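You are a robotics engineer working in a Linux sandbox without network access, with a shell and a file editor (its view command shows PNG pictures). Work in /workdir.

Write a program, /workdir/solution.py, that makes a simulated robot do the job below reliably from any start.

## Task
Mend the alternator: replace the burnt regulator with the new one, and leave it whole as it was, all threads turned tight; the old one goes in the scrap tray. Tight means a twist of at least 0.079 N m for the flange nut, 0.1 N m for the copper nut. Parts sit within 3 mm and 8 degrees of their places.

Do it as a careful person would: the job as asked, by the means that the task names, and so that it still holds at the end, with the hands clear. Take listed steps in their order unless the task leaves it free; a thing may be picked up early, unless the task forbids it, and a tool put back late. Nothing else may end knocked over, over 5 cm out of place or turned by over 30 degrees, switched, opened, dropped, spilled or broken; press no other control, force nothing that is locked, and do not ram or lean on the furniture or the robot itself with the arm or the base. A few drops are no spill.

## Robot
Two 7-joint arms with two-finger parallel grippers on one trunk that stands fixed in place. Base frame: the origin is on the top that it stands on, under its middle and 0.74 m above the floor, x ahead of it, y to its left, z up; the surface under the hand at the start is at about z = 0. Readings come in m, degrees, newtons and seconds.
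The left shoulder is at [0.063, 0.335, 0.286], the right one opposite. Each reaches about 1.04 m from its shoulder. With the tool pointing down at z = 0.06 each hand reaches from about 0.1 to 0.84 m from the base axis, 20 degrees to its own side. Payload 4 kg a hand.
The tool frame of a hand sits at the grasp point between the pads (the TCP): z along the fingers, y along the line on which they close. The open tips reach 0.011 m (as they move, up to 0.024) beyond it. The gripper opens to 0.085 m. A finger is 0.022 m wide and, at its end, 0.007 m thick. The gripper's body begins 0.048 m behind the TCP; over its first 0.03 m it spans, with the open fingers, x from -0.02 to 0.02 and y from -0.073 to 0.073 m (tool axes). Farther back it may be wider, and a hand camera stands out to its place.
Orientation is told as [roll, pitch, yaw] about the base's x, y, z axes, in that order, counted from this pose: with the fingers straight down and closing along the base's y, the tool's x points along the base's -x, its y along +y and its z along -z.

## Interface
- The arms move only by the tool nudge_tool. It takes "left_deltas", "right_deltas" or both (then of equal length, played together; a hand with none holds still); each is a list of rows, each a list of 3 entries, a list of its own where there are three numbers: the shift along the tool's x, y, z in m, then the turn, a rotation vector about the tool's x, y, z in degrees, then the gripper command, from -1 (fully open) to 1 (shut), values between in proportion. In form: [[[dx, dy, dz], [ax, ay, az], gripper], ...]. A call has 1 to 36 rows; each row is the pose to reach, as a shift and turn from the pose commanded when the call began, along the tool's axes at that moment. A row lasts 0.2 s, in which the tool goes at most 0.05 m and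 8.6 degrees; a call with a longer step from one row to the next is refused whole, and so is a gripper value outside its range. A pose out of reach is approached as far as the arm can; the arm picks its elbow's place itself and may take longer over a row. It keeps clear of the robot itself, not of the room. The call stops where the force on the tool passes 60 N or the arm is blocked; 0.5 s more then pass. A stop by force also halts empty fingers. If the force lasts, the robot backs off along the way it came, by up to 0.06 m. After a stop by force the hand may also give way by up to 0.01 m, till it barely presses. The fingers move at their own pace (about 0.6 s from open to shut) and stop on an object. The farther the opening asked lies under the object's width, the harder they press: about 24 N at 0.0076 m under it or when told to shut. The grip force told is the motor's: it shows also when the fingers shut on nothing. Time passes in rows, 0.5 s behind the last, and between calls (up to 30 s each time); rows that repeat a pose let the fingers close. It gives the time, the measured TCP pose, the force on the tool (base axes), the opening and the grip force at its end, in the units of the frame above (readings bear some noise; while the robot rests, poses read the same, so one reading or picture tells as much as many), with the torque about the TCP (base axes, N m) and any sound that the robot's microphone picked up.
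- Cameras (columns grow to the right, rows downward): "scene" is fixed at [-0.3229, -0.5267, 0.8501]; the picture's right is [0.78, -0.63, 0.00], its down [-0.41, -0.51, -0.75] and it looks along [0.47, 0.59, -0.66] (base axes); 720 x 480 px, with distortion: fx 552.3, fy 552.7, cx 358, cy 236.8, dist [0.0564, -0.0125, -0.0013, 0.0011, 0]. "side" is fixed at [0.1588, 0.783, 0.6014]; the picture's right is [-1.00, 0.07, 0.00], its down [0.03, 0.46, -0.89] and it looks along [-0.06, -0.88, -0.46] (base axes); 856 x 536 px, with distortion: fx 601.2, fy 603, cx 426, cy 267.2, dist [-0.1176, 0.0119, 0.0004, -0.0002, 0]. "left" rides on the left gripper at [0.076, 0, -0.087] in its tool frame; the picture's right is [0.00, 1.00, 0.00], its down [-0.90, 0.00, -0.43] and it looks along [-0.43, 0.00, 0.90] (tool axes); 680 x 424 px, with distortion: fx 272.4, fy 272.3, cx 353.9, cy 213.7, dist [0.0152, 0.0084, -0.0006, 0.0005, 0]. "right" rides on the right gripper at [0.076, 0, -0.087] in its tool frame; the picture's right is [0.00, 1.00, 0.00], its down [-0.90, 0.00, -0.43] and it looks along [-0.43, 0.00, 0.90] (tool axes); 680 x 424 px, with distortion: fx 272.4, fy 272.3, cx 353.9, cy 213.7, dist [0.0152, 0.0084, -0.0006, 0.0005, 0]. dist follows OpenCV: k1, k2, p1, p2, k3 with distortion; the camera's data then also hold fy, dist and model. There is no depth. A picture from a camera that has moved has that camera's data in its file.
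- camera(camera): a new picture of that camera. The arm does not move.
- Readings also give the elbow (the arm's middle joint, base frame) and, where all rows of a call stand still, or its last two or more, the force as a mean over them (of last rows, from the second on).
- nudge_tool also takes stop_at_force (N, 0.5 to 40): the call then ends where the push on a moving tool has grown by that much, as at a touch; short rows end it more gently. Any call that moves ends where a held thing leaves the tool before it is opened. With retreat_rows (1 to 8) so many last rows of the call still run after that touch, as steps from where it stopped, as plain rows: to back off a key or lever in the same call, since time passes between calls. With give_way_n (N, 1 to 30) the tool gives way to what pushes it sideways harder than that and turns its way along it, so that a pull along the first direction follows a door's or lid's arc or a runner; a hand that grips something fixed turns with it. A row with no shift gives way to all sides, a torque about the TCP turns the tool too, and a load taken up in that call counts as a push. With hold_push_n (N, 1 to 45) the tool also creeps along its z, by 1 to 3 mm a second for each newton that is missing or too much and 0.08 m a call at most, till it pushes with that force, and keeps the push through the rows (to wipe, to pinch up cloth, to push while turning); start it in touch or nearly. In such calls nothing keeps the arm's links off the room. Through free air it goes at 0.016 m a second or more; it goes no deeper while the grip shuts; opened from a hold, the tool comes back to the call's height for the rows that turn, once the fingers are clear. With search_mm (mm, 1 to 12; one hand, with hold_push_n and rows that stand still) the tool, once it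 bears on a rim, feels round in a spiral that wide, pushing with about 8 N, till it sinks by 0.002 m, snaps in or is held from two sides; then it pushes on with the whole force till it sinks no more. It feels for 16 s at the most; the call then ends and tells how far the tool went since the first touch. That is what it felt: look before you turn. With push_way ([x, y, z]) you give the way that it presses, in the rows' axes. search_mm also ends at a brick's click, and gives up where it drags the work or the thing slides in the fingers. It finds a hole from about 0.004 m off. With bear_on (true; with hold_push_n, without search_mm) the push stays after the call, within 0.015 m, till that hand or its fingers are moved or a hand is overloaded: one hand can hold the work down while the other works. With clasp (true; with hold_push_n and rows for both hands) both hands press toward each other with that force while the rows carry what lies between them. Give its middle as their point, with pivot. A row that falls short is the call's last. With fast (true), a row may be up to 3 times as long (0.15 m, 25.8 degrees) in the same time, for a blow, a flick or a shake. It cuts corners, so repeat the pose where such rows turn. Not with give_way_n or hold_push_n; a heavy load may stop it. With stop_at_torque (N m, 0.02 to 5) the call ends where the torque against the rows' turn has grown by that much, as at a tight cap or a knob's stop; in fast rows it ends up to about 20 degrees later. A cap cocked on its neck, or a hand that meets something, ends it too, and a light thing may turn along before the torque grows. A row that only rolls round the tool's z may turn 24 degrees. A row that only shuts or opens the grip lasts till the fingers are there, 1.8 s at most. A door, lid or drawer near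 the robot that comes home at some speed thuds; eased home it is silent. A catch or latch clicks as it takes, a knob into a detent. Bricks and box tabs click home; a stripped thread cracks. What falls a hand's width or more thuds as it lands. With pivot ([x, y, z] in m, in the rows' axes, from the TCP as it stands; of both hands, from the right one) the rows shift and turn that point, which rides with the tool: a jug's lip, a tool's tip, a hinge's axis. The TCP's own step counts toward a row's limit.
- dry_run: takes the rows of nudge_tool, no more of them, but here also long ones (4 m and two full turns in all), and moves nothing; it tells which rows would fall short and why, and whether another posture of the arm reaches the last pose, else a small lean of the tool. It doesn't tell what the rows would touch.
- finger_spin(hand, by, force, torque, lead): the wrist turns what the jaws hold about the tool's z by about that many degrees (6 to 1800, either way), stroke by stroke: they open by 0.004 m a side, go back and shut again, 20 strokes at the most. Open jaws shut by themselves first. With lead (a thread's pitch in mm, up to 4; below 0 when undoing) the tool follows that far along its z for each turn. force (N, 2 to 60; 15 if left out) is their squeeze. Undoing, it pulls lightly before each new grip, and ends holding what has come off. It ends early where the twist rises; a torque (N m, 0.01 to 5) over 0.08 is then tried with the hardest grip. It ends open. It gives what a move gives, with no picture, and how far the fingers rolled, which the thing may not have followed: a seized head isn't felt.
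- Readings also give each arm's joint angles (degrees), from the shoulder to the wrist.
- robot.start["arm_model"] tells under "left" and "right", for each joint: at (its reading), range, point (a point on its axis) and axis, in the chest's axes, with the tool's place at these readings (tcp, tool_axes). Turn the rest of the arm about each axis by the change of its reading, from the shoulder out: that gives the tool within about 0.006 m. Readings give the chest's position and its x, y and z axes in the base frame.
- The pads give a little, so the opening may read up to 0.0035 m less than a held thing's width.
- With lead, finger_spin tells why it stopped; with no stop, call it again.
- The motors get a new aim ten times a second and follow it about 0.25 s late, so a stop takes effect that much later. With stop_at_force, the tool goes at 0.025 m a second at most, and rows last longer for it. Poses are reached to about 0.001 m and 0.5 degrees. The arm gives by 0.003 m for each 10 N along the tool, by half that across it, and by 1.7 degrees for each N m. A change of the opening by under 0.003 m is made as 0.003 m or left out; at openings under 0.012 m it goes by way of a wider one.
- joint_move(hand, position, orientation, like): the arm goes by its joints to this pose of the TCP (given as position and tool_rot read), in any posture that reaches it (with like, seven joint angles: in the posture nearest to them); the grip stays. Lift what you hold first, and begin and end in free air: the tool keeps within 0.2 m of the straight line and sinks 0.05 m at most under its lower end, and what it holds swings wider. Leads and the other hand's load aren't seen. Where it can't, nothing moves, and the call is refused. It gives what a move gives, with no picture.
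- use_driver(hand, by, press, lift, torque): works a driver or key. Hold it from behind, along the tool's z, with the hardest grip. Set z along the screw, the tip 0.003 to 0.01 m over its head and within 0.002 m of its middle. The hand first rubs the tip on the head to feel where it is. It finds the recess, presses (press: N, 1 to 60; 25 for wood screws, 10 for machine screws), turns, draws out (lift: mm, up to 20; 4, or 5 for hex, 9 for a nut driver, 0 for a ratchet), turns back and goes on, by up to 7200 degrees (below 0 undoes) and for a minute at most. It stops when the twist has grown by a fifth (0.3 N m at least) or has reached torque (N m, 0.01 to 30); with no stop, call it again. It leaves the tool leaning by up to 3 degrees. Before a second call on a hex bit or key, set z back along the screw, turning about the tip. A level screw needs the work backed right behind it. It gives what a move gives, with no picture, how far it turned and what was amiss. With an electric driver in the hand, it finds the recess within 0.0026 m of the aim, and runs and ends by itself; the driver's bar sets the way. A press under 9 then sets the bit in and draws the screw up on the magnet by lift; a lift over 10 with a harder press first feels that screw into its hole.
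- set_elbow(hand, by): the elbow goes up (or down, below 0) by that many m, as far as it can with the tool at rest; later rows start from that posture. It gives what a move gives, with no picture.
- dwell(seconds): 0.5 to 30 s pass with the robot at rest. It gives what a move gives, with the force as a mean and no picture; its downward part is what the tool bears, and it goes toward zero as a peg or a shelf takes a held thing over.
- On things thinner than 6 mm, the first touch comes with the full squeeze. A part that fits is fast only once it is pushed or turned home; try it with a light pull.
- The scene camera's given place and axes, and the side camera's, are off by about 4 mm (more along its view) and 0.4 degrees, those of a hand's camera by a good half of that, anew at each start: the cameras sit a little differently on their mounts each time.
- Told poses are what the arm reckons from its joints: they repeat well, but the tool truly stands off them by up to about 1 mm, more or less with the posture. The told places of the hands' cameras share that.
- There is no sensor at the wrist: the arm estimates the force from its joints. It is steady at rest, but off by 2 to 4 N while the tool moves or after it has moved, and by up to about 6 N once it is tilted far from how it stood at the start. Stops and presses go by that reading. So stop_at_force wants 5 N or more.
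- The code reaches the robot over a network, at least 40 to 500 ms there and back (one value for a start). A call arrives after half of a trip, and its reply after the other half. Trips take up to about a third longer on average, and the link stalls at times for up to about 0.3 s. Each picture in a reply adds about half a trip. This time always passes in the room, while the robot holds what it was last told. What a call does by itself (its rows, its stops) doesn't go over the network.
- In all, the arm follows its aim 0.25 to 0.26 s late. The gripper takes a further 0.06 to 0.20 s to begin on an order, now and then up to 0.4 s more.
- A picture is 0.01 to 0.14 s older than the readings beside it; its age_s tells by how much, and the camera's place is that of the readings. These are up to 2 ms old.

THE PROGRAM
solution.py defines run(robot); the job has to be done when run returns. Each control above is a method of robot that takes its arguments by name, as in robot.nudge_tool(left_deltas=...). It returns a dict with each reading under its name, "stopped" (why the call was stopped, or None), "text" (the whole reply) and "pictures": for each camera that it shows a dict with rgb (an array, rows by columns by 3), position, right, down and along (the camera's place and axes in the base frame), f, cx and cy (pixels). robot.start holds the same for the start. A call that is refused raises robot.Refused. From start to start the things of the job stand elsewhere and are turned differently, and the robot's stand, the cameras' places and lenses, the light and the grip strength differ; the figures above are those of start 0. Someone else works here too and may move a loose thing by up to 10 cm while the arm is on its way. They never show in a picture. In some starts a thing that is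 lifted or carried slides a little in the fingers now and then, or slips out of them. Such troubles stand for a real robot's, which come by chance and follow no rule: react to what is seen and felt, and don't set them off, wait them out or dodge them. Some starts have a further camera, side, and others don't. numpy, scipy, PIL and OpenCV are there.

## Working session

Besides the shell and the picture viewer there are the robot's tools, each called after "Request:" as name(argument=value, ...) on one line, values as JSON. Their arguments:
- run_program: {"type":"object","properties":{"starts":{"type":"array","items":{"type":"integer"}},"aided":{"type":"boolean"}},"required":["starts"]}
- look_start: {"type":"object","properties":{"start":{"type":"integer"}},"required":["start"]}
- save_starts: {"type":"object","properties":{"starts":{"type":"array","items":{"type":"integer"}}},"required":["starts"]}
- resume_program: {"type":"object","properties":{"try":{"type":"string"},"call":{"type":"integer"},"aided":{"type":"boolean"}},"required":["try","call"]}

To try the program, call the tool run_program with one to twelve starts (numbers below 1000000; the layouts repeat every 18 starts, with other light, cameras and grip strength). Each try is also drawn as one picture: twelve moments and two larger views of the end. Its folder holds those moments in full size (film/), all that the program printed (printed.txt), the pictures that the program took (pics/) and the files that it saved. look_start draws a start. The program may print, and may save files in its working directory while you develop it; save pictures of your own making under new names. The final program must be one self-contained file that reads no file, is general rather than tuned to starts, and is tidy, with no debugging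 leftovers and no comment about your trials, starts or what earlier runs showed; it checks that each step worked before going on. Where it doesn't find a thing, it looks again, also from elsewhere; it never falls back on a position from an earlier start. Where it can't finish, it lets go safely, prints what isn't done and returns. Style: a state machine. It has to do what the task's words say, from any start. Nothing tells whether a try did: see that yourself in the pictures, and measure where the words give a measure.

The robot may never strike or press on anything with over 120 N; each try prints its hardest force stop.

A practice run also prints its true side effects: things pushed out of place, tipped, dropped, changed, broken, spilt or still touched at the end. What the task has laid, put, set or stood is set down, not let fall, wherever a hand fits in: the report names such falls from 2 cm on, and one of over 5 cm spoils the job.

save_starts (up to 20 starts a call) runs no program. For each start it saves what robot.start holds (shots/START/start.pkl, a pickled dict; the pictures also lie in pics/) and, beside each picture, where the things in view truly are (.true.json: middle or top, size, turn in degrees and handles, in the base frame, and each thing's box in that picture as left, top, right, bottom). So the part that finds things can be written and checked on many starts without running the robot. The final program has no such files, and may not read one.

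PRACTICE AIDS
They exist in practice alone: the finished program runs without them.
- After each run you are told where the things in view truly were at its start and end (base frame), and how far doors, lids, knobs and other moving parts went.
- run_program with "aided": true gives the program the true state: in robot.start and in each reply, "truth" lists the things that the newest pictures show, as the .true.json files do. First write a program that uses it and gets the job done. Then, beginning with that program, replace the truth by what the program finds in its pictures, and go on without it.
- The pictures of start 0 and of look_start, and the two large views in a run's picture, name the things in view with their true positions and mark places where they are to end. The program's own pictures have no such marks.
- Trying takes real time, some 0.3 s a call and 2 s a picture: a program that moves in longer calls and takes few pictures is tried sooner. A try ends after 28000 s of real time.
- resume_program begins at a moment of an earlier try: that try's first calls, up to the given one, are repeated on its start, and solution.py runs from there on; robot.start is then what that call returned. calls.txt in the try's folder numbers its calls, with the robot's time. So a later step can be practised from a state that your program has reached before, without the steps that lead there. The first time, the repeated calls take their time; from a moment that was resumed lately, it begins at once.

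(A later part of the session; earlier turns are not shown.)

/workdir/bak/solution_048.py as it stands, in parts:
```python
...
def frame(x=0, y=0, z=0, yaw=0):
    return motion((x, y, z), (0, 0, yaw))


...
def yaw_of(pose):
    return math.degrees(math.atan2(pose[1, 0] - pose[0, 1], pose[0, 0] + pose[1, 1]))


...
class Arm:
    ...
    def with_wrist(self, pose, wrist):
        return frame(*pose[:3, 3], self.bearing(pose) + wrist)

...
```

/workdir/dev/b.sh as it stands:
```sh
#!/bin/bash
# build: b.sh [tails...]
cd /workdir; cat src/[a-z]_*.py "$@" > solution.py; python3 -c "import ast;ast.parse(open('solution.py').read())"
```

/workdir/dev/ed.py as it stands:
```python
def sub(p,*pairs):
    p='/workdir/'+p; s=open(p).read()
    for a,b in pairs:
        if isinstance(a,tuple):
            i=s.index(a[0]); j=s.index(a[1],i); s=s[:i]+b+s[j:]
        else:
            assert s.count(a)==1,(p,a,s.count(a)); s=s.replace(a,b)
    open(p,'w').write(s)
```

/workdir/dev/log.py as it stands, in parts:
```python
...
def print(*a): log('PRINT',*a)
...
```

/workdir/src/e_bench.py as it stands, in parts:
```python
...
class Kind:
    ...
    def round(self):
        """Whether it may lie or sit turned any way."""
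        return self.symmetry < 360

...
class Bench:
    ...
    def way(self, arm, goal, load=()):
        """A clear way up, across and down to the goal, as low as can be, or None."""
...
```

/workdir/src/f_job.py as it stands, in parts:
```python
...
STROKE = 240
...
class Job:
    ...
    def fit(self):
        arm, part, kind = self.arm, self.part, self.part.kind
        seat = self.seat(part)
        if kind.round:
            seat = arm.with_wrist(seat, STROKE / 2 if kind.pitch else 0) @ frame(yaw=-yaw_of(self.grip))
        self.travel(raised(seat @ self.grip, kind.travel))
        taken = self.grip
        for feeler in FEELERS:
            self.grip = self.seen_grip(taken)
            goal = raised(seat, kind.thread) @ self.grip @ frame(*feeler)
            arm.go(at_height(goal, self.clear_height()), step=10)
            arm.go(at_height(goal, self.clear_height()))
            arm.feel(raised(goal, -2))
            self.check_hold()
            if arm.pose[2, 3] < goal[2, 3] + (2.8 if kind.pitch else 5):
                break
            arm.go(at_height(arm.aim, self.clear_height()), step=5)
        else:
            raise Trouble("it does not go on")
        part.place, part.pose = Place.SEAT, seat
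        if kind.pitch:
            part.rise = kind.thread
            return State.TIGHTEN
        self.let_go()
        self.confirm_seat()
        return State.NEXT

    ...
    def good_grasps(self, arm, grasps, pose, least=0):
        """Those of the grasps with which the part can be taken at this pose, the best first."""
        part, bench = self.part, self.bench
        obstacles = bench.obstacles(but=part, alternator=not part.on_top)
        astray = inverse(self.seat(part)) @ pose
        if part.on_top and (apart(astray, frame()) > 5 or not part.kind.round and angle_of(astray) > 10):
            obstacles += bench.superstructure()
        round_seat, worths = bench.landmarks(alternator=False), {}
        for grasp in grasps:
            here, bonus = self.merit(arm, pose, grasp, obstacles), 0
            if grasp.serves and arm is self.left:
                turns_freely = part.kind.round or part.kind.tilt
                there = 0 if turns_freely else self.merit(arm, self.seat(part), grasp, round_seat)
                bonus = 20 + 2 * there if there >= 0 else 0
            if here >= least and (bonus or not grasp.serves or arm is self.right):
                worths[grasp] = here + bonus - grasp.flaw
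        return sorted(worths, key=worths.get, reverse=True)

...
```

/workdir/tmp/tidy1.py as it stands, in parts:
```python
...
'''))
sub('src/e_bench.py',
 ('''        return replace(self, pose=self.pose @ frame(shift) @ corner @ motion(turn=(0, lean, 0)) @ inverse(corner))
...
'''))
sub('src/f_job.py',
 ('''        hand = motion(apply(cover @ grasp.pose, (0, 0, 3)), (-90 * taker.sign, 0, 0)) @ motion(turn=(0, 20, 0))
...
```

Request:
run_program(starts=[143,144,145,146,147,148,149,150,151,152,153,154])

```text
start 143: the program ran to its end; ended at 1032 s after 367 calls; force stops 0; side effects: none; picture: runs/048_start143/film.png
truly, at the start (base frame, m): new regulator middle [0.051, -0.12, 0.012], turned -113.0 degrees; slip ring guard middle [0.198, 0.02, 0.146], turned -90.0 degrees; alternator cover middle [0.2, 0.02, 0.153], turned -90.0 degrees; insulating bush middle [0.235, 0.05, 0.167], turned -90.0 degrees; flange nut middle [0.174, 0.06, 0.165], turned -90.0 degrees; flange nut middle [0.174, -0.02, 0.165], turned -90.0 degrees; copper nut middle [0.235, 0.05, 0.177], turned -90.0 degrees; burnt regulator middle [0.167, 0.02, 0.146], turned -90.0 degrees; scrap top [0.196, -0.183, 0.004], turned -173.0 degrees; alternator leaflet middle [0.45, -0.021, 0.133], turned -74.0 degrees; scrap tray middle [0.196, -0.183, 0.015], turned -173.0 degrees; bearing cap middle [0.435, -0.31, 0.01], turned -92.0 degrees
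truly, at the end (base frame, m): new regulator middle [0.168, 0.02, 0.146], turned -90.0 degrees; slip ring guard middle [0.198, 0.02, 0.146], turned -90.0 degrees; alternator cover middle [0.201, 0.02, 0.153], turned -90.0 degrees; insulating bush middle [0.235, 0.05, 0.167], turned -88.0 degrees; flange nut middle [0.174, 0.06, 0.165], turned 172.0 degrees; flange nut middle [0.174, -0.02, 0.165], turned 164.0 degrees; copper nut middle [0.235, 0.05, 0.177], turned 172.0 degrees; burnt regulator middle [0.196, -0.18, 0.016], turned -159.0 degrees; scrap top [0.196, -0.183, 0.004], turned -173.0 degrees; clear lid middle [0.24, -0.545, 0.032], turned -90.0 degrees; camshaft middle [0.268, 0.695, 0.041], turned 0.0 degrees; grey relay middle [0.105, -0.55, 0.026], turned -90.0 degrees; black relay middle [0.105, -0.61, 0.026], turned -90.0 degrees; camshaft rest middle [0.323, 0.695, 0.02], turned 0.0 degrees
The alternator is mended.

start 144: the program ran to its end; ended at 1151 s after 420 calls; force stops 0; side effects: none; picture: runs/048_start144/film.png
truly, at the start (base frame, m): new regulator middle [0.009, -0.135, 0.012], turned 38.0 degrees; alternator cover middle [0.15, 0.07, 0.153], turned -90.0 degrees; insulating bush middle [0.185, 0.1, 0.167], turned -90.0 degrees; flange nut middle [0.124, 0.11, 0.165], turned -90.0 degrees; flange nut middle [0.124, 0.03, 0.165], turned -90.0 degrees; copper nut middle [0.185, 0.1, 0.177], turned -90.0 degrees; burnt regulator middle [0.117, 0.07, 0.146], turned -90.0 degrees; scrap top [0.154, -0.166, 0.004], turned -100.0 degrees; alternator leaflet middle [0.423, 0.046, 0.133], turned -106.0 degrees; bearing cap middle [0.385, -0.26, 0.01], turned -92.0 degrees
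truly, at the end (base frame, m): new regulator middle [0.118, 0.07, 0.146], turned -90.0 degrees; slip ring guard middle [0.148, 0.069, 0.146], turned -90.0 degrees; alternator cover middle [0.15, 0.069, 0.153], turned -90.0 degrees; insulating bush middle [0.185, 0.099, 0.167], turned -90.0 degrees; flange nut middle [0.124, 0.11, 0.165], turned 156.0 degrees; flange nut middle [0.124, 0.03, 0.165], turned 149.0 degrees; copper nut middle [0.185, 0.1, 0.177], turned 158.0 degrees; burnt regulator middle [0.153, -0.16, 0.016], turned 171.0 degrees; scrap top [0.154, -0.166, 0.004], turned -100.0 degrees; clear lid middle [0.19, -0.495, 0.032], turned -90.0 degrees; fuse board leaflet middle [0.424, -0.75, 0.133], turned -90.0 degrees
new regulator: it is not where it was
The alternator is mended.

start 145: the program ran to its end; ended at 1025 s after 383 calls; force stops 0; side effects: none; picture: runs/048_start145/film.png
truly, at the start (base frame, m): new regulator middle [0.085, -0.047, 0.012], turned 88.0 degrees; alternator cover middle [0.2, 0.12, 0.153], turned -90.0 degrees; insulating bush middle [0.235, 0.15, 0.167], turned -90.0 degrees; flange nut middle [0.174, 0.16, 0.165], turned -90.0 degrees; flange nut middle [0.174, 0.08, 0.165], turned -90.0 degrees; copper nut middle [0.235, 0.15, 0.177], turned -90.0 degrees; burnt regulator middle [0.167, 0.12, 0.146], turned -90.0 degrees; scrap top [0.235, -0.103, 0.004], turned -80.0 degrees; alternator leaflet middle [0.458, 0.039, 0.133], turned -80.0 degrees; bearing cap middle [0.435, -0.21, 0.01], turned -92.0 degrees; scrap tray middle [0.235, -0.103, 0.015], turned -80.0 degrees
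truly, at the end (base frame, m): new regulator middle [0.167, 0.12, 0.146], turned -90.0 degrees; alternator cover middle [0.201, 0.119, 0.153], turned -90.0 degrees; insulating bush middle [0.235, 0.15, 0.167], turned -91.0 degrees; flange nut middle [0.174, 0.16, 0.165], turned 114.0 degrees; flange nut middle [0.174, 0.08, 0.165], turned 164.0 degrees; copper nut middle [0.235, 0.15, 0.177], turned 116.0 degrees; burnt regulator middle [0.232, -0.092, 0.016], turned -168.0 degrees; scrap top [0.235, -0.103, 0.004], turned -80.0 degrees; clear lid middle [0.24, -0.445, 0.032], turned -90.0 degrees; fuse board leaflet middle [0.474, -0.7, 0.133], turned -90.0 degrees; black relay middle [0.105, -0.51, 0.026], turned -90.0 degrees; grey relay middle [0.105, -0.45, 0.026], turned -90.0 degrees
The alternator is mended.

start 146: the program ran to its end; ended at 1320 s after 438 calls; force stops 0; side effects: none; picture: runs/048_start146/film.png
truly, at the start (base frame, m): new regulator middle [0.062, 0.169, 0.012], turned -63.0 degrees; alternator cover middle [0.2, 0.12, 0.153], turned -90.0 degrees; insulating bush middle [0.235, 0.15, 0.167], turned -90.0 degrees; flange nut middle [0.174, 0.16, 0.165], turned -90.0 degrees; flange nut middle [0.174, 0.08, 0.165], turned -90.0 degrees; copper nut middle [0.235, 0.15, 0.177], turned -90.0 degrees; burnt regulator middle [0.167, 0.12, 0.146], turned -90.0 degrees; scrap top [0.136, -0.122, 0.004], turned -73.0 degrees; alternator leaflet middle [0.438, 0.127, 0.133], turned -98.0 degrees
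truly, at the end (base frame, m): new regulator middle [0.167, 0.12, 0.146], turned -90.0 degrees; alternator cover middle [0.2, 0.119, 0.153], turned -90.0 degrees; insulating bush middle [0.236, 0.15, 0.167], turned -91.0 degrees; flange nut middle [0.174, 0.16, 0.165], turned 121.0 degrees; flange nut middle [0.174, 0.08, 0.165], turned 169.0 degrees; copper nut middle [0.235, 0.15, 0.177], turned 122.0 degrees; burnt regulator middle [0.135, -0.119, 0.016], turned -165.0 degrees; scrap top [0.136, -0.122, 0.004], turned -73.0 degrees; clear lid middle [0.24, -0.445, 0.032], turned -90.0 degrees; fuse board leaflet middle [0.474, -0.7, 0.133], turned -90.0 degrees; black relay middle [0.105, -0.51, 0.026], turned -90.0 degrees; grey relay middle [0.105, -0.45, 0.026], turned -90.0 degrees
slip ring guard: the fingers have not taken it
The alternator is mended.

start 147: the program ran to its end; ended at 1028 s after 369 calls; force stops 0; side effects: none; picture: runs/048_start147/film.png
truly, at the start (base frame, m): new regulator middle [0.028, -0.14, 0.012], turned 155.0 degrees; alternator cover middle [0.2, 0.12, 0.153], turned -90.0 degrees; insulating bush middle [0.235, 0.15, 0.167], turned -90.0 degrees; flange nut middle [0.174, 0.16, 0.165], turned -90.0 degrees; flange nut middle [0.174, 0.08, 0.165], turned -90.0 degrees; copper nut middle [0.235, 0.15, 0.177], turned -90.0 degrees; burnt regulator middle [0.167, 0.12, 0.146], turned -90.0 degrees; scrap top [0.237, -0.097, 0.004], turned -100.0 degrees; alternator leaflet middle [0.462, 0.085, 0.133], turned -81.0 degrees; scrap tray middle [0.237, -0.097, 0.015], turned -100.0 degrees; bearing cap middle [0.435, -0.21, 0.01], turned -92.0 degrees
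truly, at the end (base frame, m): new regulator middle [0.167, 0.12, 0.146], turned -90.0 degrees; alternator cover middle [0.2, 0.12, 0.153], turned -91.0 degrees; insulating bush middle [0.234, 0.15, 0.167], turned -91.0 degrees; flange nut middle [0.174, 0.16, 0.165], turned 115.0 degrees; flange nut middle [0.174, 0.08, 0.165], turned 163.0 degrees; copper nut middle [0.235, 0.15, 0.177], turned 117.0 degrees; burnt regulator middle [0.237, -0.1, 0.016], turned -129.0 degrees; scrap top [0.237, -0.097, 0.004], turned -100.0 degrees; clear lid middle [0.24, -0.445, 0.032], turned -90.0 degrees; fuse board leaflet middle [0.474, -0.7, 0.133], turned -90.0 degrees; black relay middle [0.105, -0.51, 0.026], turned -90.0 degrees; grey relay middle [0.105, -0.45, 0.026], turned -90.0 degrees
The alternator is mended.

start 148: the program ran to its end; ended at 1019 s after 382 calls; force stops 0; side effects: none; picture: runs/048_start148/film.png
truly, at the start (base frame, m): new regulator middle [0.053, -0.154, 0.012], turned 113.0 degrees; alternator cover middle [0.2, 0.12, 0.153], turned -90.0 degrees; insulating bush middle [0.235, 0.15, 0.167], turned -90.0 degrees; flange nut middle [0.174, 0.16, 0.165], turned -90.0 degrees; flange nut middle [0.174, 0.08, 0.165], turned -90.0 degrees; copper nut middle [0.235, 0.15, 0.177], turned -90.0 degrees; burnt regulator middle [0.167, 0.12, 0.146], turned -90.0 degrees; scrap top [0.186, -0.1, 0.004], turned -90.0 degrees; alternator leaflet middle [0.435, 0.202, 0.133], turned -91.0 degrees; bearing cap middle [0.435, -0.21, 0.01], turned -92.0 degrees
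truly, at the end (base frame, m): new regulator middle [0.167, 0.12, 0.146], turned -90.0 degrees; alternator cover middle [0.201, 0.12, 0.153], turned -90.0 degrees; insulating bush middle [0.236, 0.15, 0.167], turned -91.0 degrees; flange nut middle [0.174, 0.16, 0.165], turned 123.0 degrees; flange nut middle [0.174, 0.08, 0.165], turned 172.0 degrees; copper nut middle [0.235, 0.15, 0.177], turned 126.0 degrees; burnt regulator middle [0.183, -0.092, 0.016], turned -177.0 degrees; scrap top [0.186, -0.1, 0.004], turned -90.0 degrees; clear lid middle [0.24, -0.445, 0.032], turned -90.0 degrees; fuse board leaflet middle [0.474, -0.7, 0.133], turned -90.0 degrees; black relay middle [0.105, -0.51, 0.026], turned -90.0 degrees; grey relay middle [0.105, -0.45, 0.026], turned -90.0 degrees
The alternator is mended.

start 149: the program ran to its end; ended at 1148 s after 408 calls; force stops 0; side effects: none; picture: runs/048_start149/film.png
truly, at the start (base frame, m): new regulator middle [0.068, -0.133, 0.012], turned -111.0 degrees; slip ring guard middle [0.198, 0.02, 0.146], turned -90.0 degrees; alternator cover middle [0.2, 0.02, 0.153], turned -90.0 degrees; insulating bush middle [0.235, 0.05, 0.167], turned -90.0 degrees; flange nut middle [0.174, 0.06, 0.165], turned -90.0 degrees; flange nut middle [0.174, -0.02, 0.165], turned -90.0 degrees; copper nut middle [0.235, 0.05, 0.177], turned -90.0 degrees; burnt regulator middle [0.167, 0.02, 0.146], turned -90.0 degrees; scrap top [0.22, -0.194, 0.004], turned -73.0 degrees; alternator leaflet middle [0.47, 0.062, 0.133], turned -99.0 degrees
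truly, at the end (base frame, m): new regulator middle [0.167, 0.02, 0.146], turned -90.0 degrees; slip ring guard middle [0.198, 0.02, 0.146], turned -91.0 degrees; alternator cover middle [0.2, 0.02, 0.153], turned -90.0 degrees; insulating bush middle [0.235, 0.049, 0.167], turned -88.0 degrees; flange nut middle [0.174, 0.06, 0.165], turned 173.0 degrees; flange nut middle [0.174, -0.02, 0.165], turned 167.0 degrees; copper nut middle [0.235, 0.05, 0.177], turned 54.0 degrees; burnt regulator middle [0.219, -0.19, 0.016], turned -162.0 degrees; scrap top [0.22, -0.194, 0.004], turned -73.0 degrees; clear lid middle [0.24, -0.545, 0.032], turned -90.0 degrees; camshaft middle [0.268, 0.695, 0.041], turned 0.0 degrees; grey relay middle [0.105, -0.55, 0.026], turned -90.0 degrees; black relay middle [0.105, -0.61, 0.026], turned -90.0 degrees; camshaft rest middle [0.323, 0.695, 0.02], turned 0.0 degrees
copper nut: it is not where it was
The alternator is mended.

start 150: the program ran to its end; ended at 956 s after 374 calls; force stops 0; side effects: none; picture: runs/048_start150/film.png
truly, at the start (base frame, m): new regulator middle [0.085, -0.112, 0.012], turned -59.0 degrees; slip ring guard middle [0.198, 0.02, 0.146], turned -90.0 degrees; alternator cover middle [0.2, 0.02, 0.153], turned -90.0 degrees; insulating bush middle [0.235, 0.05, 0.167], turned -90.0 degrees; flange nut middle [0.174, 0.06, 0.165], turned -90.0 degrees; flange nut middle [0.174, -0.02, 0.165], turned -90.0 degrees; copper nut middle [0.235, 0.05, 0.177], turned -90.0 degrees; burnt regulator middle [0.167, 0.02, 0.146], turned -90.0 degrees; scrap top [0.23, -0.198, 0.004], turned -89.0 degrees; alternator leaflet middle [0.452, 0.077, 0.133], turned -99.0 degrees
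truly, at the end (base frame, m): new regulator middle [0.168, 0.02, 0.146], turned -90.0 degrees; slip ring guard middle [0.199, 0.019, 0.146], turned -89.0 degrees; alternator cover middle [0.201, 0.02, 0.153], turned -90.0 degrees; insulating bush middle [0.235, 0.05, 0.167], turned -88.0 degrees; flange nut middle [0.174, 0.06, 0.165], turned 165.0 degrees; flange nut middle [0.174, -0.02, 0.165], turned 38.0 degrees; copper nut middle [0.235, 0.05, 0.177], turned 105.0 degrees; burnt regulator middle [0.228, -0.192, 0.016], turned -179.0 degrees; scrap top [0.23, -0.198, 0.004], turned -89.0 degrees; clear lid middle [0.24, -0.545, 0.032], turned -90.0 degrees; camshaft middle [0.268, 0.695, 0.041], turned 0.0 degrees; grey relay middle [0.105, -0.55, 0.026], turned -90.0 degrees; black relay middle [0.105, -0.61, 0.026], turned -90.0 degrees; camshaft rest middle [0.323, 0.695, 0.02], turned 0.0 degrees
The alternator is mended.

start 151: the program ran to its end; ended at 1143 s after 369 calls; force stops 0; side effects: none; picture: runs/048_start151/film.png
truly, at the start (base frame, m): new regulator middle [0.034, -0.196, 0.012], turned -38.0 degrees; alternator cover middle [0.2, 0.12, 0.153], turned -90.0 degrees; insulating bush middle [0.235, 0.15, 0.167], turned -90.0 degrees; flange nut middle [0.174, 0.16, 0.165], turned -90.0 degrees; flange nut middle [0.174, 0.08, 0.165], turned -90.0 degrees; copper nut middle [0.235, 0.15, 0.177], turned -90.0 degrees; burnt regulator middle [0.167, 0.12, 0.146], turned -90.0 degrees; scrap top [0.197, -0.115, 0.004], turned -116.0 degrees; alternator leaflet middle [0.443, 0.087, 0.133], turned -97.0 degrees; bearing cap middle [0.435, -0.21, 0.01], turned -92.0 degrees
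truly, at the end (base frame, m): new regulator middle [0.167, 0.12, 0.146], turned -90.0 degrees; alternator cover middle [0.201, 0.12, 0.153], turned -90.0 degrees; insulating bush middle [0.236, 0.15, 0.167], turned -91.0 degrees; flange nut middle [0.174, 0.16, 0.165], turned 119.0 degrees; flange nut middle [0.174, 0.08, 0.165], turned 168.0 degrees; copper nut middle [0.235, 0.15, 0.177], turned 120.0 degrees; burnt regulator middle [0.195, -0.114, 0.016], turned -146.0 degrees; scrap top [0.197, -0.115, 0.004], turned -116.0 degrees; clear lid middle [0.24, -0.445, 0.032], turned -90.0 degrees; fuse board leaflet middle [0.474, -0.7, 0.133], turned -90.0 degrees; black relay middle [0.105, -0.51, 0.026], turned -90.0 degrees; grey relay middle [0.105, -0.45, 0.026], turned -90.0 degrees
The alternator is mended.

start 152: the program ran to its end; ended at 1163 s after 389 calls; force stops 0; side effects: none; picture: runs/048_start152/film.png
truly, at the start (base frame, m): new regulator middle [0.141, -0.024, 0.012], turned 104.0 degrees; alternator cover middle [0.2, 0.12, 0.153], turned -90.0 degrees; insulating bush middle [0.235, 0.15, 0.167], turned -90.0 degrees; flange nut middle [0.174, 0.16, 0.165], turned -90.0 degrees; flange nut middle [0.174, 0.08, 0.165], turned -90.0 degrees; copper nut middle [0.235, 0.15, 0.177], turned -90.0 degrees; burnt regulator middle [0.167, 0.12, 0.146], turned -90.0 degrees; scrap top [0.277, -0.13, 0.004], turned -77.0 degrees; alternator leaflet middle [0.49, 0.134, 0.133], turned -90.0 degrees
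truly, at the end (base frame, m): new regulator middle [0.168, 0.12, 0.146], turned -90.0 degrees; slip ring guard middle [0.198, 0.12, 0.146], turned -89.0 degrees; alternator cover middle [0.2, 0.12, 0.153], turned -91.0 degrees; insulating bush middle [0.236, 0.15, 0.167], turned -91.0 degrees; flange nut middle [0.174, 0.16, 0.165], turned 118.0 degrees; flange nut middle [0.174, 0.08, 0.165], turned 167.0 degrees; copper nut middle [0.235, 0.15, 0.177], turned 115.0 degrees; burnt regulator middle [0.273, -0.122, 0.016], turned -165.0 degrees; scrap top [0.277, -0.13, 0.004], turned -77.0 degrees; clear lid middle [0.24, -0.445, 0.032], turned -90.0 degrees; fuse board leaflet middle [0.474, -0.7, 0.133], turned -90.0 degrees; black relay middle [0.105, -0.51, 0.026], turned -90.0 degrees; grey relay middle [0.105, -0.45, 0.026], turned -90.0 degrees
The alternator is mended.

start 153: the program ran to its end; ended at 1117 s after 399 calls; force stops 0; side effects: none; picture: runs/048_start153/film.png
truly, at the start (base frame, m): new regulator middle [0.002, -0.124, 0.012], turned -96.0 degrees; alternator cover middle [0.15, 0.07, 0.153], turned -90.0 degrees; insulating bush middle [0.185, 0.1, 0.167], turned -90.0 degrees; flange nut middle [0.124, 0.11, 0.165], turned -90.0 degrees; flange nut middle [0.124, 0.03, 0.165], turned -90.0 degrees; copper nut middle [0.185, 0.1, 0.177], turned -90.0 degrees; burnt regulator middle [0.117, 0.07, 0.146], turned -90.0 degrees; scrap top [0.142, -0.148, 0.004], turned -73.0 degrees; alternator leaflet middle [0.383, 0.103, 0.133], turned -101.0 degrees; bearing cap middle [0.385, -0.26, 0.01], turned -92.0 degrees; scrap tray middle [0.142, -0.148, 0.015], turned -73.0 degrees
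truly, at the end (base frame, m): new regulator middle [0.117, 0.07, 0.146], turned -90.0 degrees; alternator cover middle [0.151, 0.07, 0.153], turned -90.0 degrees; insulating bush middle [0.186, 0.1, 0.167], turned -94.0 degrees; flange nut middle [0.124, 0.11, 0.165], turned 158.0 degrees; flange nut middle [0.124, 0.03, 0.165], turned 151.0 degrees; copper nut middle [0.185, 0.1, 0.177], turned 162.0 degrees; burnt regulator middle [0.14, -0.139, 0.016], turned -162.0 degrees; scrap top [0.142, -0.148, 0.004], turned -73.0 degrees; clear lid middle [0.19, -0.495, 0.032], turned -90.0 degrees; fuse board leaflet middle [0.424, -0.75, 0.133], turned -90.0 degrees; camshaft middle [0.218, 0.745, 0.041], turned 0.0 degrees
flange nut: it is not where it was
The alternator is mended.

start 154: the program ran to its end; ended at 1113 s after 384 calls; force stops 0; side effects: none; picture: runs/048_start154/film.png
truly, at the start (base frame, m): new regulator middle [0.063, -0.105, 0.012], turned 20.0 degrees; slip ring guard middle [0.198, 0.12, 0.146], turned -90.0 degrees; alternator cover middle [0.2, 0.12, 0.153], turned -90.0 degrees; insulating bush middle [0.235, 0.15, 0.167], turned -90.0 degrees; flange nut middle [0.174, 0.16, 0.165], turned -90.0 degrees; flange nut middle [0.174, 0.08, 0.165], turned -90.0 degrees; copper nut middle [0.235, 0.15, 0.177], turned -90.0 degrees; burnt regulator middle [0.167, 0.12, 0.146], turned -90.0 degrees; scrap top [0.219, -0.135, 0.004], turned -96.0 degrees; alternator leaflet middle [0.436, 0.085, 0.133], turned -83.0 degrees; bearing cap middle [0.435, -0.21, 0.01], turned -92.0 degrees; scrap tray middle [0.219, -0.135, 0.015], turned -96.0 degrees
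truly, at the end (base frame, m): new regulator middle [0.167, 0.12, 0.146], turned -90.0 degrees; slip ring guard middle [0.198, 0.119, 0.146], turned -90.0 degrees; alternator cover middle [0.201, 0.12, 0.153], turned -90.0 degrees; insulating bush middle [0.236, 0.15, 0.167], turned -105.0 degrees; flange nut middle [0.174, 0.16, 0.165], turned 119.0 degrees; flange nut middle [0.174, 0.08, 0.165], turned 168.0 degrees; copper nut middle [0.235, 0.15, 0.177], turned 120.0 degrees; burnt regulator middle [0.22, -0.133, 0.016], turned 176.0 degrees; scrap top [0.219, -0.135, 0.004], turned -96.0 degrees; clear lid middle [0.24, -0.445, 0.032], turned -90.0 degrees; fuse board leaflet middle [0.474, -0.7, 0.133], turned -90.0 degrees; black relay middle [0.105, -0.51, 0.026], turned -90.0 degrees; grey relay middle [0.105, -0.45, 0.026], turned -90.0 degrees
The alternator is mended.
```

```bash
cd /workdir; ls runs/048_start146; head -5 runs/048_start146/calls.txt | cut -c1-300; wc -l runs/048_start146/calls.txt; cat runs/048_start146/printed.txt; cat dev/res.py | head -30
```

```text
calls.txt
film
film.png
pics
printed.txt
solution.py
1 0.3 s dry_run
2 6.8 s nudge_tool
3 8.0 s nudge_tool
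4 8.4 s dry_run
5 16.6 s nudge_tool
438 runs/048_start146/calls.txt
slip ring guard: the fingers have not taken it
The alternator is mended.
# res.py RUN,CALL ... : builds solution.py with a harness that resumes these tries (CALL: first SEARCH after that call)
exec(open('/workdir/dev/at.py').read())
import base64,zlib
CASES=[]
for spec in sys.argv[1:]:
    run,n=spec.split(','); L=open('runs/%s/log.txt'%run).read()
    m=next(m for m in re.finditer(r'^STATE SEARCH (.*?) [\d.]+ call (\d+) t (\d+)',L,re.M) if int(m[2])>=int(n)); n=int(m[2])
    j=job_at(run,n); d=next(d for d in j.D if d['n']>n); b=j.bench
    j.part=next(p for p in b.parts if p.name==d['part'] and np.allclose(p.seat,d['seat'])); j.part.place=Place.UNKNOWN; j.part.pose=d['pose']
    if j.part is j.cover: b.kept_free=[]
    if j.part is j.new and j.burnt.place is not Place.TRAY: j.burnt.place=Place.TRAY; j.burnt.pose=frame(900,0,0)
    for p in b.parts:
        if p.place in(Place.UNKNOWN,Place.HAND) and p is not j.part: p.place=Place.TRAY; p.pose=frame(900,0,0)
    left=[e for e in j.D if e['side']=='left' and e['n']<=d['n']][-1]
    CASES.append(dict(t=int(m[3]),alt=b.alternator,leaflet=b.leaflet,tray=b.tray,wall=b.wall,bare=b.bare,kept=[s.corners for s in b.kept_free],error=left['error'],
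        part=b.parts.index(j.part),parts=[(p.place.name,p.pose,p.rests.index(p.kind)) for p in b.parts]))
    print(run,n,m[1],'t',m[3])
tail='''

import base64,zlib
CASES=_pickle.loads(zlib.decompress(base64.b64decode(%r)))
class ResJob(Job):
    def __init__(self,robot):
        st=dict(robot.dwell(seconds=0.5)); st['pictures']={s:robot.camera(camera=s)['pictures'][s] for s in('left','right')}; robot.start=st
        Job.__init__(self,robot); c=min(CASES,key=lambda c:abs(c['t']-st['clock'])); b=self.bench
        b.alternator,b.leaflet,b.tray,b.wall,b.bare=c['alt'],c['leaflet'],c['tray'],c['wall'],c['bare']; b.kept_free=[Solid(k) for k in c['kept']]
        self.left.mount_error=c['error']; self.arm=self.left; self.left.jaws=round(self.left.opening)
        for p,(pl,pose,k) in zip(b.parts,c['parts']): p.place,p.pose,p.kind=Place[pl],pose,p.rests[k]
        self.part=self.lost=b.parts[c['part']]; log('DROP',self.part.name,'['); log('NOTE HAND')
    def search_rounds(self): return itertools.islice(Job.search_rounds(self),2)
```

View /workdir/runs/048_start146/film.png

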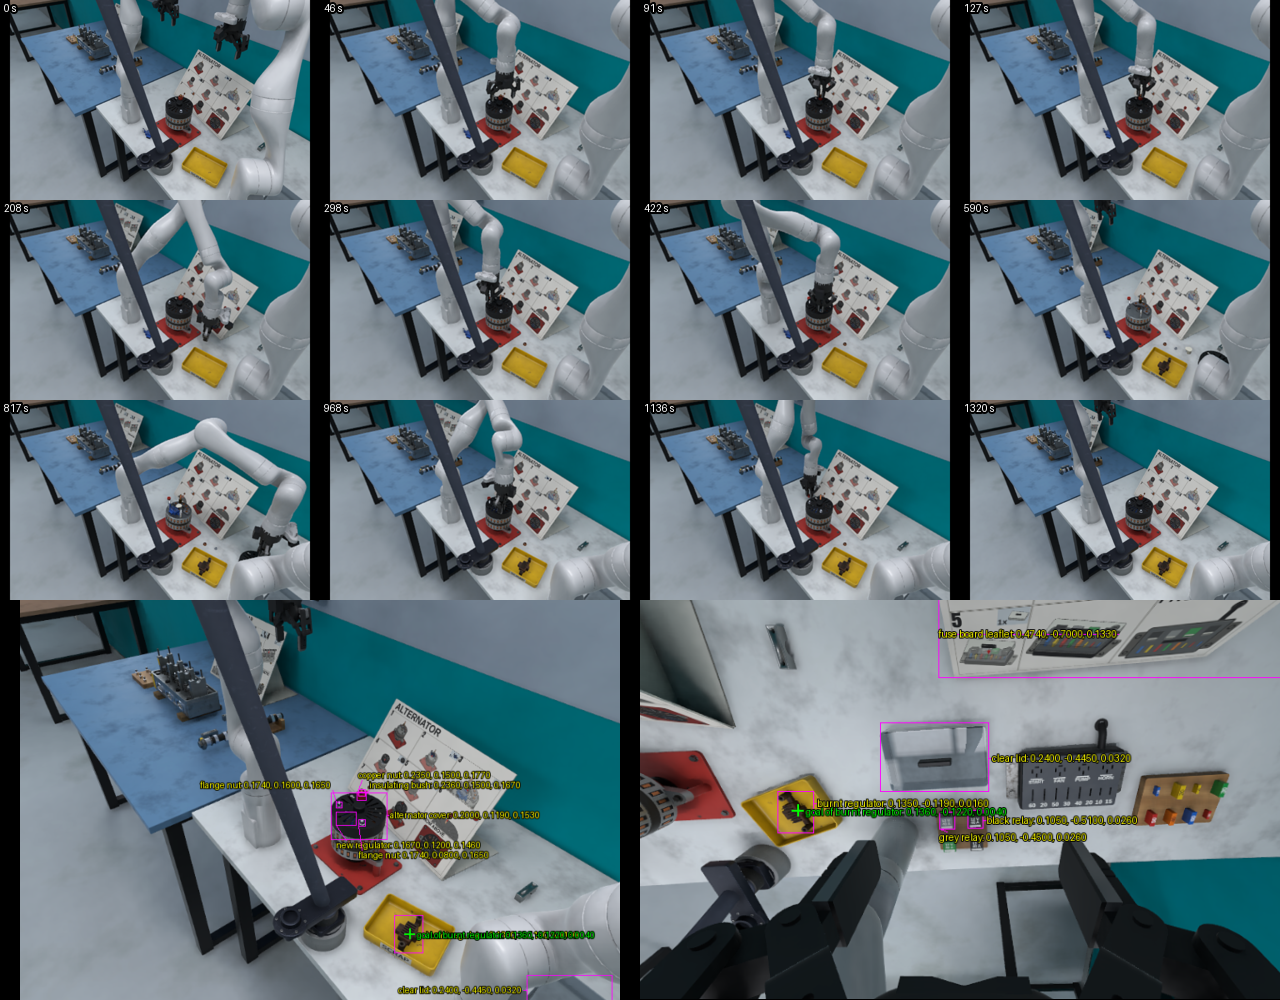

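```bash
cd /workdir; ls runs/048_start146/pics | grep png | tr '\n' ' '; echo; awk '$2>560 && $2<830 && $4!="dry_run"' runs/048_start146/calls.txt | awk '{printf "%s:%s:%s ", $1,$2,substr($4,1,1)}'; echo; cat dev/mont.py
```

```text
000_left.png 000_right.png 000_scene.png 000_side.png 009_left.png 013_left.png 016_left.png 020_left.png 024_left.png 028_left.png 032_left.png 036_left.png 079_left.png 086_left.png 099_left.png 135_left.png 142_left.png 177_left.png 183_left.png 195_left.png 207_left.png 221_left.png 227_left.png 234_right.png 247_right.png 252_left.png 261_left.png 267_left.png 270_left.png 279_left.png 283_left.png 286_left.png 289_left.png 292_left.png 296_left.png 299_left.png 302_left.png 305_left.png 317_left.png 320_left.png 328_left.png 334_left.png 338_left.png 346_left.png 352_left.png 355_left.png 364_left.png 395_left.png 403_left.png 433_left.png 442_left.png 448_left.png 451_left.png 459_left.png 490_left.png 
176:560.2:n 177:562.5:n 178:564.3:n 179:567.3:n 181:571.5:n 182:572.0:c 184:575.5:n 185:578.2:n 186:579.5:n 187:581.3:n 188:581.7:c 190:589.5:n 192:598.5:n 193:600.1:n 194:600.6:c 196:603.2:n 197:605.8:n 198:607.6:n 199:609.7:n 201:618.8:n 202:622.4:n 203:625.2:n 204:626.6:n 205:628.3:n 206:628.8:c 208:635.1:n 210:643.1:n 211:643.5:c 213:646.2:n 214:648.5:n 215:650.4:n 216:652.3:n 218:657.6:n 219:658.0:c 220:659.8:n 221:661.1:n 222:665.5:n 223:666.8:n 224:668.5:n 225:669.0:c 227:675.6:n 228:676.1:c 230:678.6:n 231:681.1:n 232:682.7:n 233:684.2:n 234:686.0:n 236:689.0:n 237:689.4:c 239:692.2:n 240:692.7:c 242:695.7:n 243:696.1:c 245:699.1:n 246:699.6:c 248:702.6:n 249:703.0:c 251:737.1:n 252:737.5:c 254:745.8:n 255:746.3:c 257:756.9:n 258:757.4:c 260:767.6:n 261:768.0:c 263:770.9:n 264:773.2:n 265:774.6:n 266:776.6:n 268:779.5:n 269:782.2:n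 270:783.5:n 271:785.3:n 272:785.7:c 274:788.7:n 275:789.1:c 277:791.6:n 278:794.0:n 279:795.5:n 280:797.5:n 282:801.9:n 283:802.4:c 284:804.1:n 285:805.4:n 286:808.6:n 287:810.1:n 288:811.9:n 289:812.3:c 291:817.4:n 292:817.9:c 294:820.5:n 295:822.8:n 296:824.3:n 297:826.3:n 
import sys,cv2,numpy as np
# usage: mont.py out cols scale [crop=x0,y0,x1,y1] [rot] files...
out,cols,scale=sys.argv[1],int(sys.argv[2]),float(sys.argv[3])
fs=sys.argv[4:]; crop=None; rot=False; gam=1.0
while fs and (fs[0].startswith('crop=') or fs[0]=='rot' or fs[0].startswith('gam=')):
    if fs[0]=='rot': rot=True
    elif fs[0].startswith('gam='): gam=float(fs[0][4:])
    else: crop=list(map(int,fs[0][5:].split(',')))
    fs=fs[1:]
import os
if os.path.exists(out): os.remove(out)
fs=[f for f in fs if os.path.exists(f) or print("missing",f)]
ims=[]
for f in fs:
    im=cv2.imread(f)
    if crop: im=im[crop[1]:crop[3],crop[0]:crop[2]]
    if rot: im=im[::-1,::-1]
    if gam!=1: im=(255*(im/255.)**gam).astype(np.uint8)
    im=cv2.resize(im,None,fx=scale,fy=scale,interpolation=cv2.INTER_CUBIC if scale>1 else cv2.INTER_AREA)
    p=f.split('/')
    cv2.putText(im,(p[-3][:14]+' ' if len(p)>2 else '')+p[-1][:-4],(3,14),0,0.45,(0,255,255),1)
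    ims.append(im)
h=max(i.shape[0] for i in ims); w=max(i.shape[1] for i in ims)
rows=(len(ims)+cols-1)//cols
M=np.zeros((rows*h,cols*w,3),np.uint8)
for k,i in enumerate(ims): M[k//cols*h:k//cols*h+i.shape[0],k%cols*w:k%cols*w+i.shape[1]]=i
cv2.imwrite(out,M)
```

```bash
cd /workdir; P=runs/048_start146/pics; python3 dev/mont.py tmp/m.png 3 1.6 crop=220,110,490,330 $P/207_left.png $P/279_left.png $P/296_left.png $P/305_left.png $P/317_left.png $P/320_left.png $P/328_left.png $P/270_left.png $P/283_left.png
```

```text
(no output)
```

View /workdir/tmp/m.png

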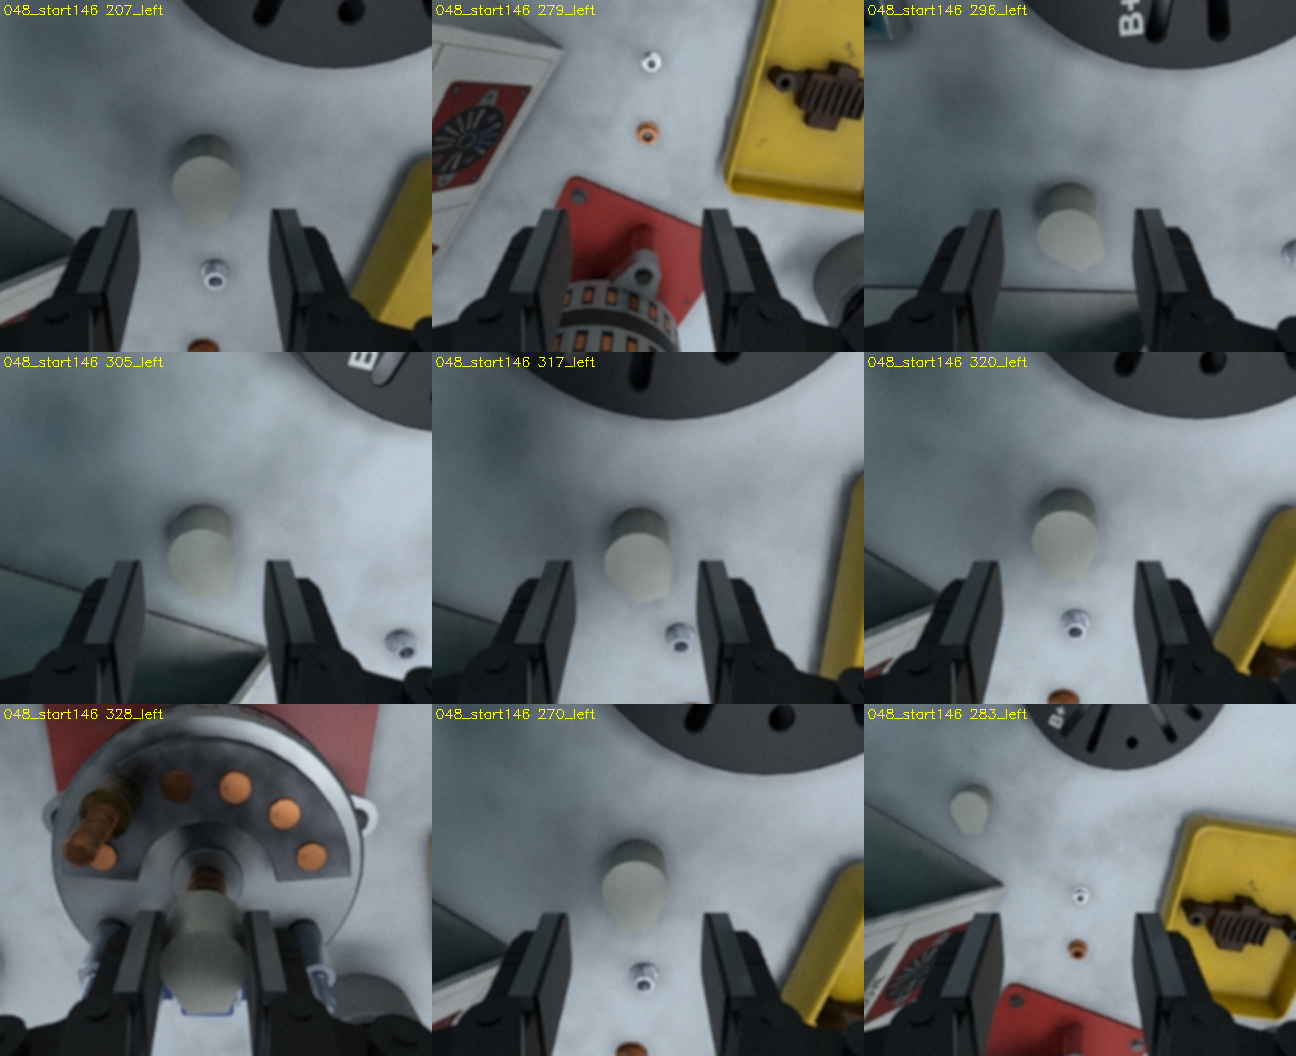

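```bash
cd /workdir; cat > solution.py <<'EOF'
def run(robot):
    s=robot.start
    print(s['text'][:900])
    r=robot.dwell(seconds=1)
    print(r['left_width'],r['left_grasp_force'],r['left_position'])
EOF
```

```text
(no output)
```

Request:
resume_program(try="048_start146", call=232)

```text
start 146: the program ran to its end; ended at 685 s after 1 calls; force stops 0; side effects: none; picture: runs/049_start146/film.png
truly, at the start (base frame, m): new regulator middle [0.062, 0.169, 0.012], turned -63.0 degrees; alternator cover middle [0.2, 0.12, 0.153], turned -90.0 degrees; insulating bush middle [0.235, 0.15, 0.167], turned -90.0 degrees; flange nut middle [0.174, 0.16, 0.165], turned -90.0 degrees; flange nut middle [0.174, 0.08, 0.165], turned -90.0 degrees; copper nut middle [0.235, 0.15, 0.177], turned -90.0 degrees; burnt regulator middle [0.167, 0.12, 0.146], turned -90.0 degrees; scrap top [0.136, -0.122, 0.004], turned -73.0 degrees; alternator leaflet middle [0.438, 0.127, 0.133], turned -98.0 degrees
truly, at the end (base frame, m): new regulator middle [0.167, 0.12, 0.146], turned -90.0 degrees; slip ring guard middle [0.357, -0.118, 0.012], turned -152.0 degrees; alternator cover middle [0.308, -0.248, 0.024], turned -90.0 degrees; insulating bush middle [0.32, 0.332, 0.006], turned -30.0 degrees; flange nut middle [0.256, -0.085, 0.004], turned 60.0 degrees; copper nut middle [0.235, -0.036, 0.005], turned 0.0 degrees; burnt regulator middle [0.135, -0.119, 0.016], turned -165.0 degrees; scrap top [0.136, -0.122, 0.004], turned -73.0 degrees; scrap tray middle [0.136, -0.122, 0.015], turned -73.0 degrees; bearing cap middle [0.435, -0.21, 0.01], turned -92.0 degrees; alternator leaflet middle [0.438, 0.127, 0.133], turned -98.0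 degrees; clear lid middle [0.24, -0.445, 0.032], turned -90.0 degrees; grey relay middle [0.105, -0.45, 0.026], turned -90.0 degrees; green relay middle [0.045, -0.45, 0.026], turned -90.0 degrees; relay block middle [0.075, -0.48, 0.009], turned -90.0 degrees; black relay middle [0.105, -0.51, 0.026], turned -90.0 degrees
clock: 682.7
left_position: [0.2889, -0.1356, 0.0353]
left_tool_rot: [0.0, 0.1, 115.5]
left_contact_force: [-0.4, 1.2, -1.6]
left_mean force: [-0.41, 1.19, -1.5]
left_torque: [-0.17, -0.09, 0.01]
left_width: 0.0
left_grasp_force: 21.5
left_joint angles: [55.7, 47.5, -13.3, 90.5, 14.3, 43.6, -10.7]
left_elbow: [0.239, 0.078, 0.571]
right_position: [0.2992, -0.519, 0.4203]
right_tool_rot: [-0.1, 0.0, 176.4]
right_contact_force: [0.5, 0.7, 0.7]
right_mean force: [0.53, 0.76, 0.74]
right_torque: [-0.04, 0.22, 0.02]
right_width: 0.0851
right_grasp_force: 0.1
right_joint angles: [66.9, -28.0, 66.5, 88.3, 26.0, 102.4, -0.8]
right_elbow: [-0.007, -0.511, 0.66]
left joints allow a turn about the tool's z of: [220.0, -220.0]
chest position: [-0.0, 0.0001, 0.2858]
chest axes: [[1.0, 0.0, 0.0], [0.0, 1.0, 0.0], [0.0, 0.0, 1.0]]
0.0 22.2 [0.2889, -0.1356, 0.0354]
```

```bash
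cd /workdir; cat > tmp/e.py <<'EOF'
import sys
sys.path.insert(0,'dev')
from ed import sub
sub('src/f_job.py',
 ('''        if kind.round:
            seat = arm.with_wrist(seat, STROKE / 2 if kind.pitch else 0) @ frame(yaw=-yaw_of(self.grip))
''','''        if kind.pitch:
            seat = arm.with_wrist(seat, STROKE / 2) @ frame(yaw=-yaw_of(self.grip))
'''),
 ('''turns_freely = part.kind.round or part.kind.tilt''','''turns_freely = part.kind.pitch or part.kind.tilt'''))
sub('src/e_bench.py',
 ('''"""Whether it may lie or sit turned any way."""''','''"""Whether it looks the same however it is turned about the upright."""'''))
EOF
python3 tmp/e.py; dev/b.sh; python3 dev/unused.py | head -3; diff solution.py bak/solution_048.py; cp solution.py bak/solution_050.py
```

```text
once: ['back_off', 'inspect', 'turn_over', 'take_off', '__post_init__', 'hand_over', 'tighten', 'give_up', 'pick_up']
free unpack {'within', 'values', 'slack', 'axes', 'first_error', 'free'}
free misses {'unpack'}
981c981
<         """Whether it looks the same however it is turned about the upright."""
---
>         """Whether it may lie or sit turned any way."""
1458,1459c1458,1459
<         if kind.pitch:
<             seat = arm.with_wrist(seat, STROKE / 2) @ frame(yaw=-yaw_of(self.grip))
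---
>         if kind.round:
>             seat = arm.with_wrist(seat, STROKE / 2 if kind.pitch else 0) @ frame(yaw=-yaw_of(self.grip))
1820c1820
<                 turns_freely = part.kind.pitch or part.kind.tilt
---
>                 turns_freely = part.kind.round or part.kind.tilt
```

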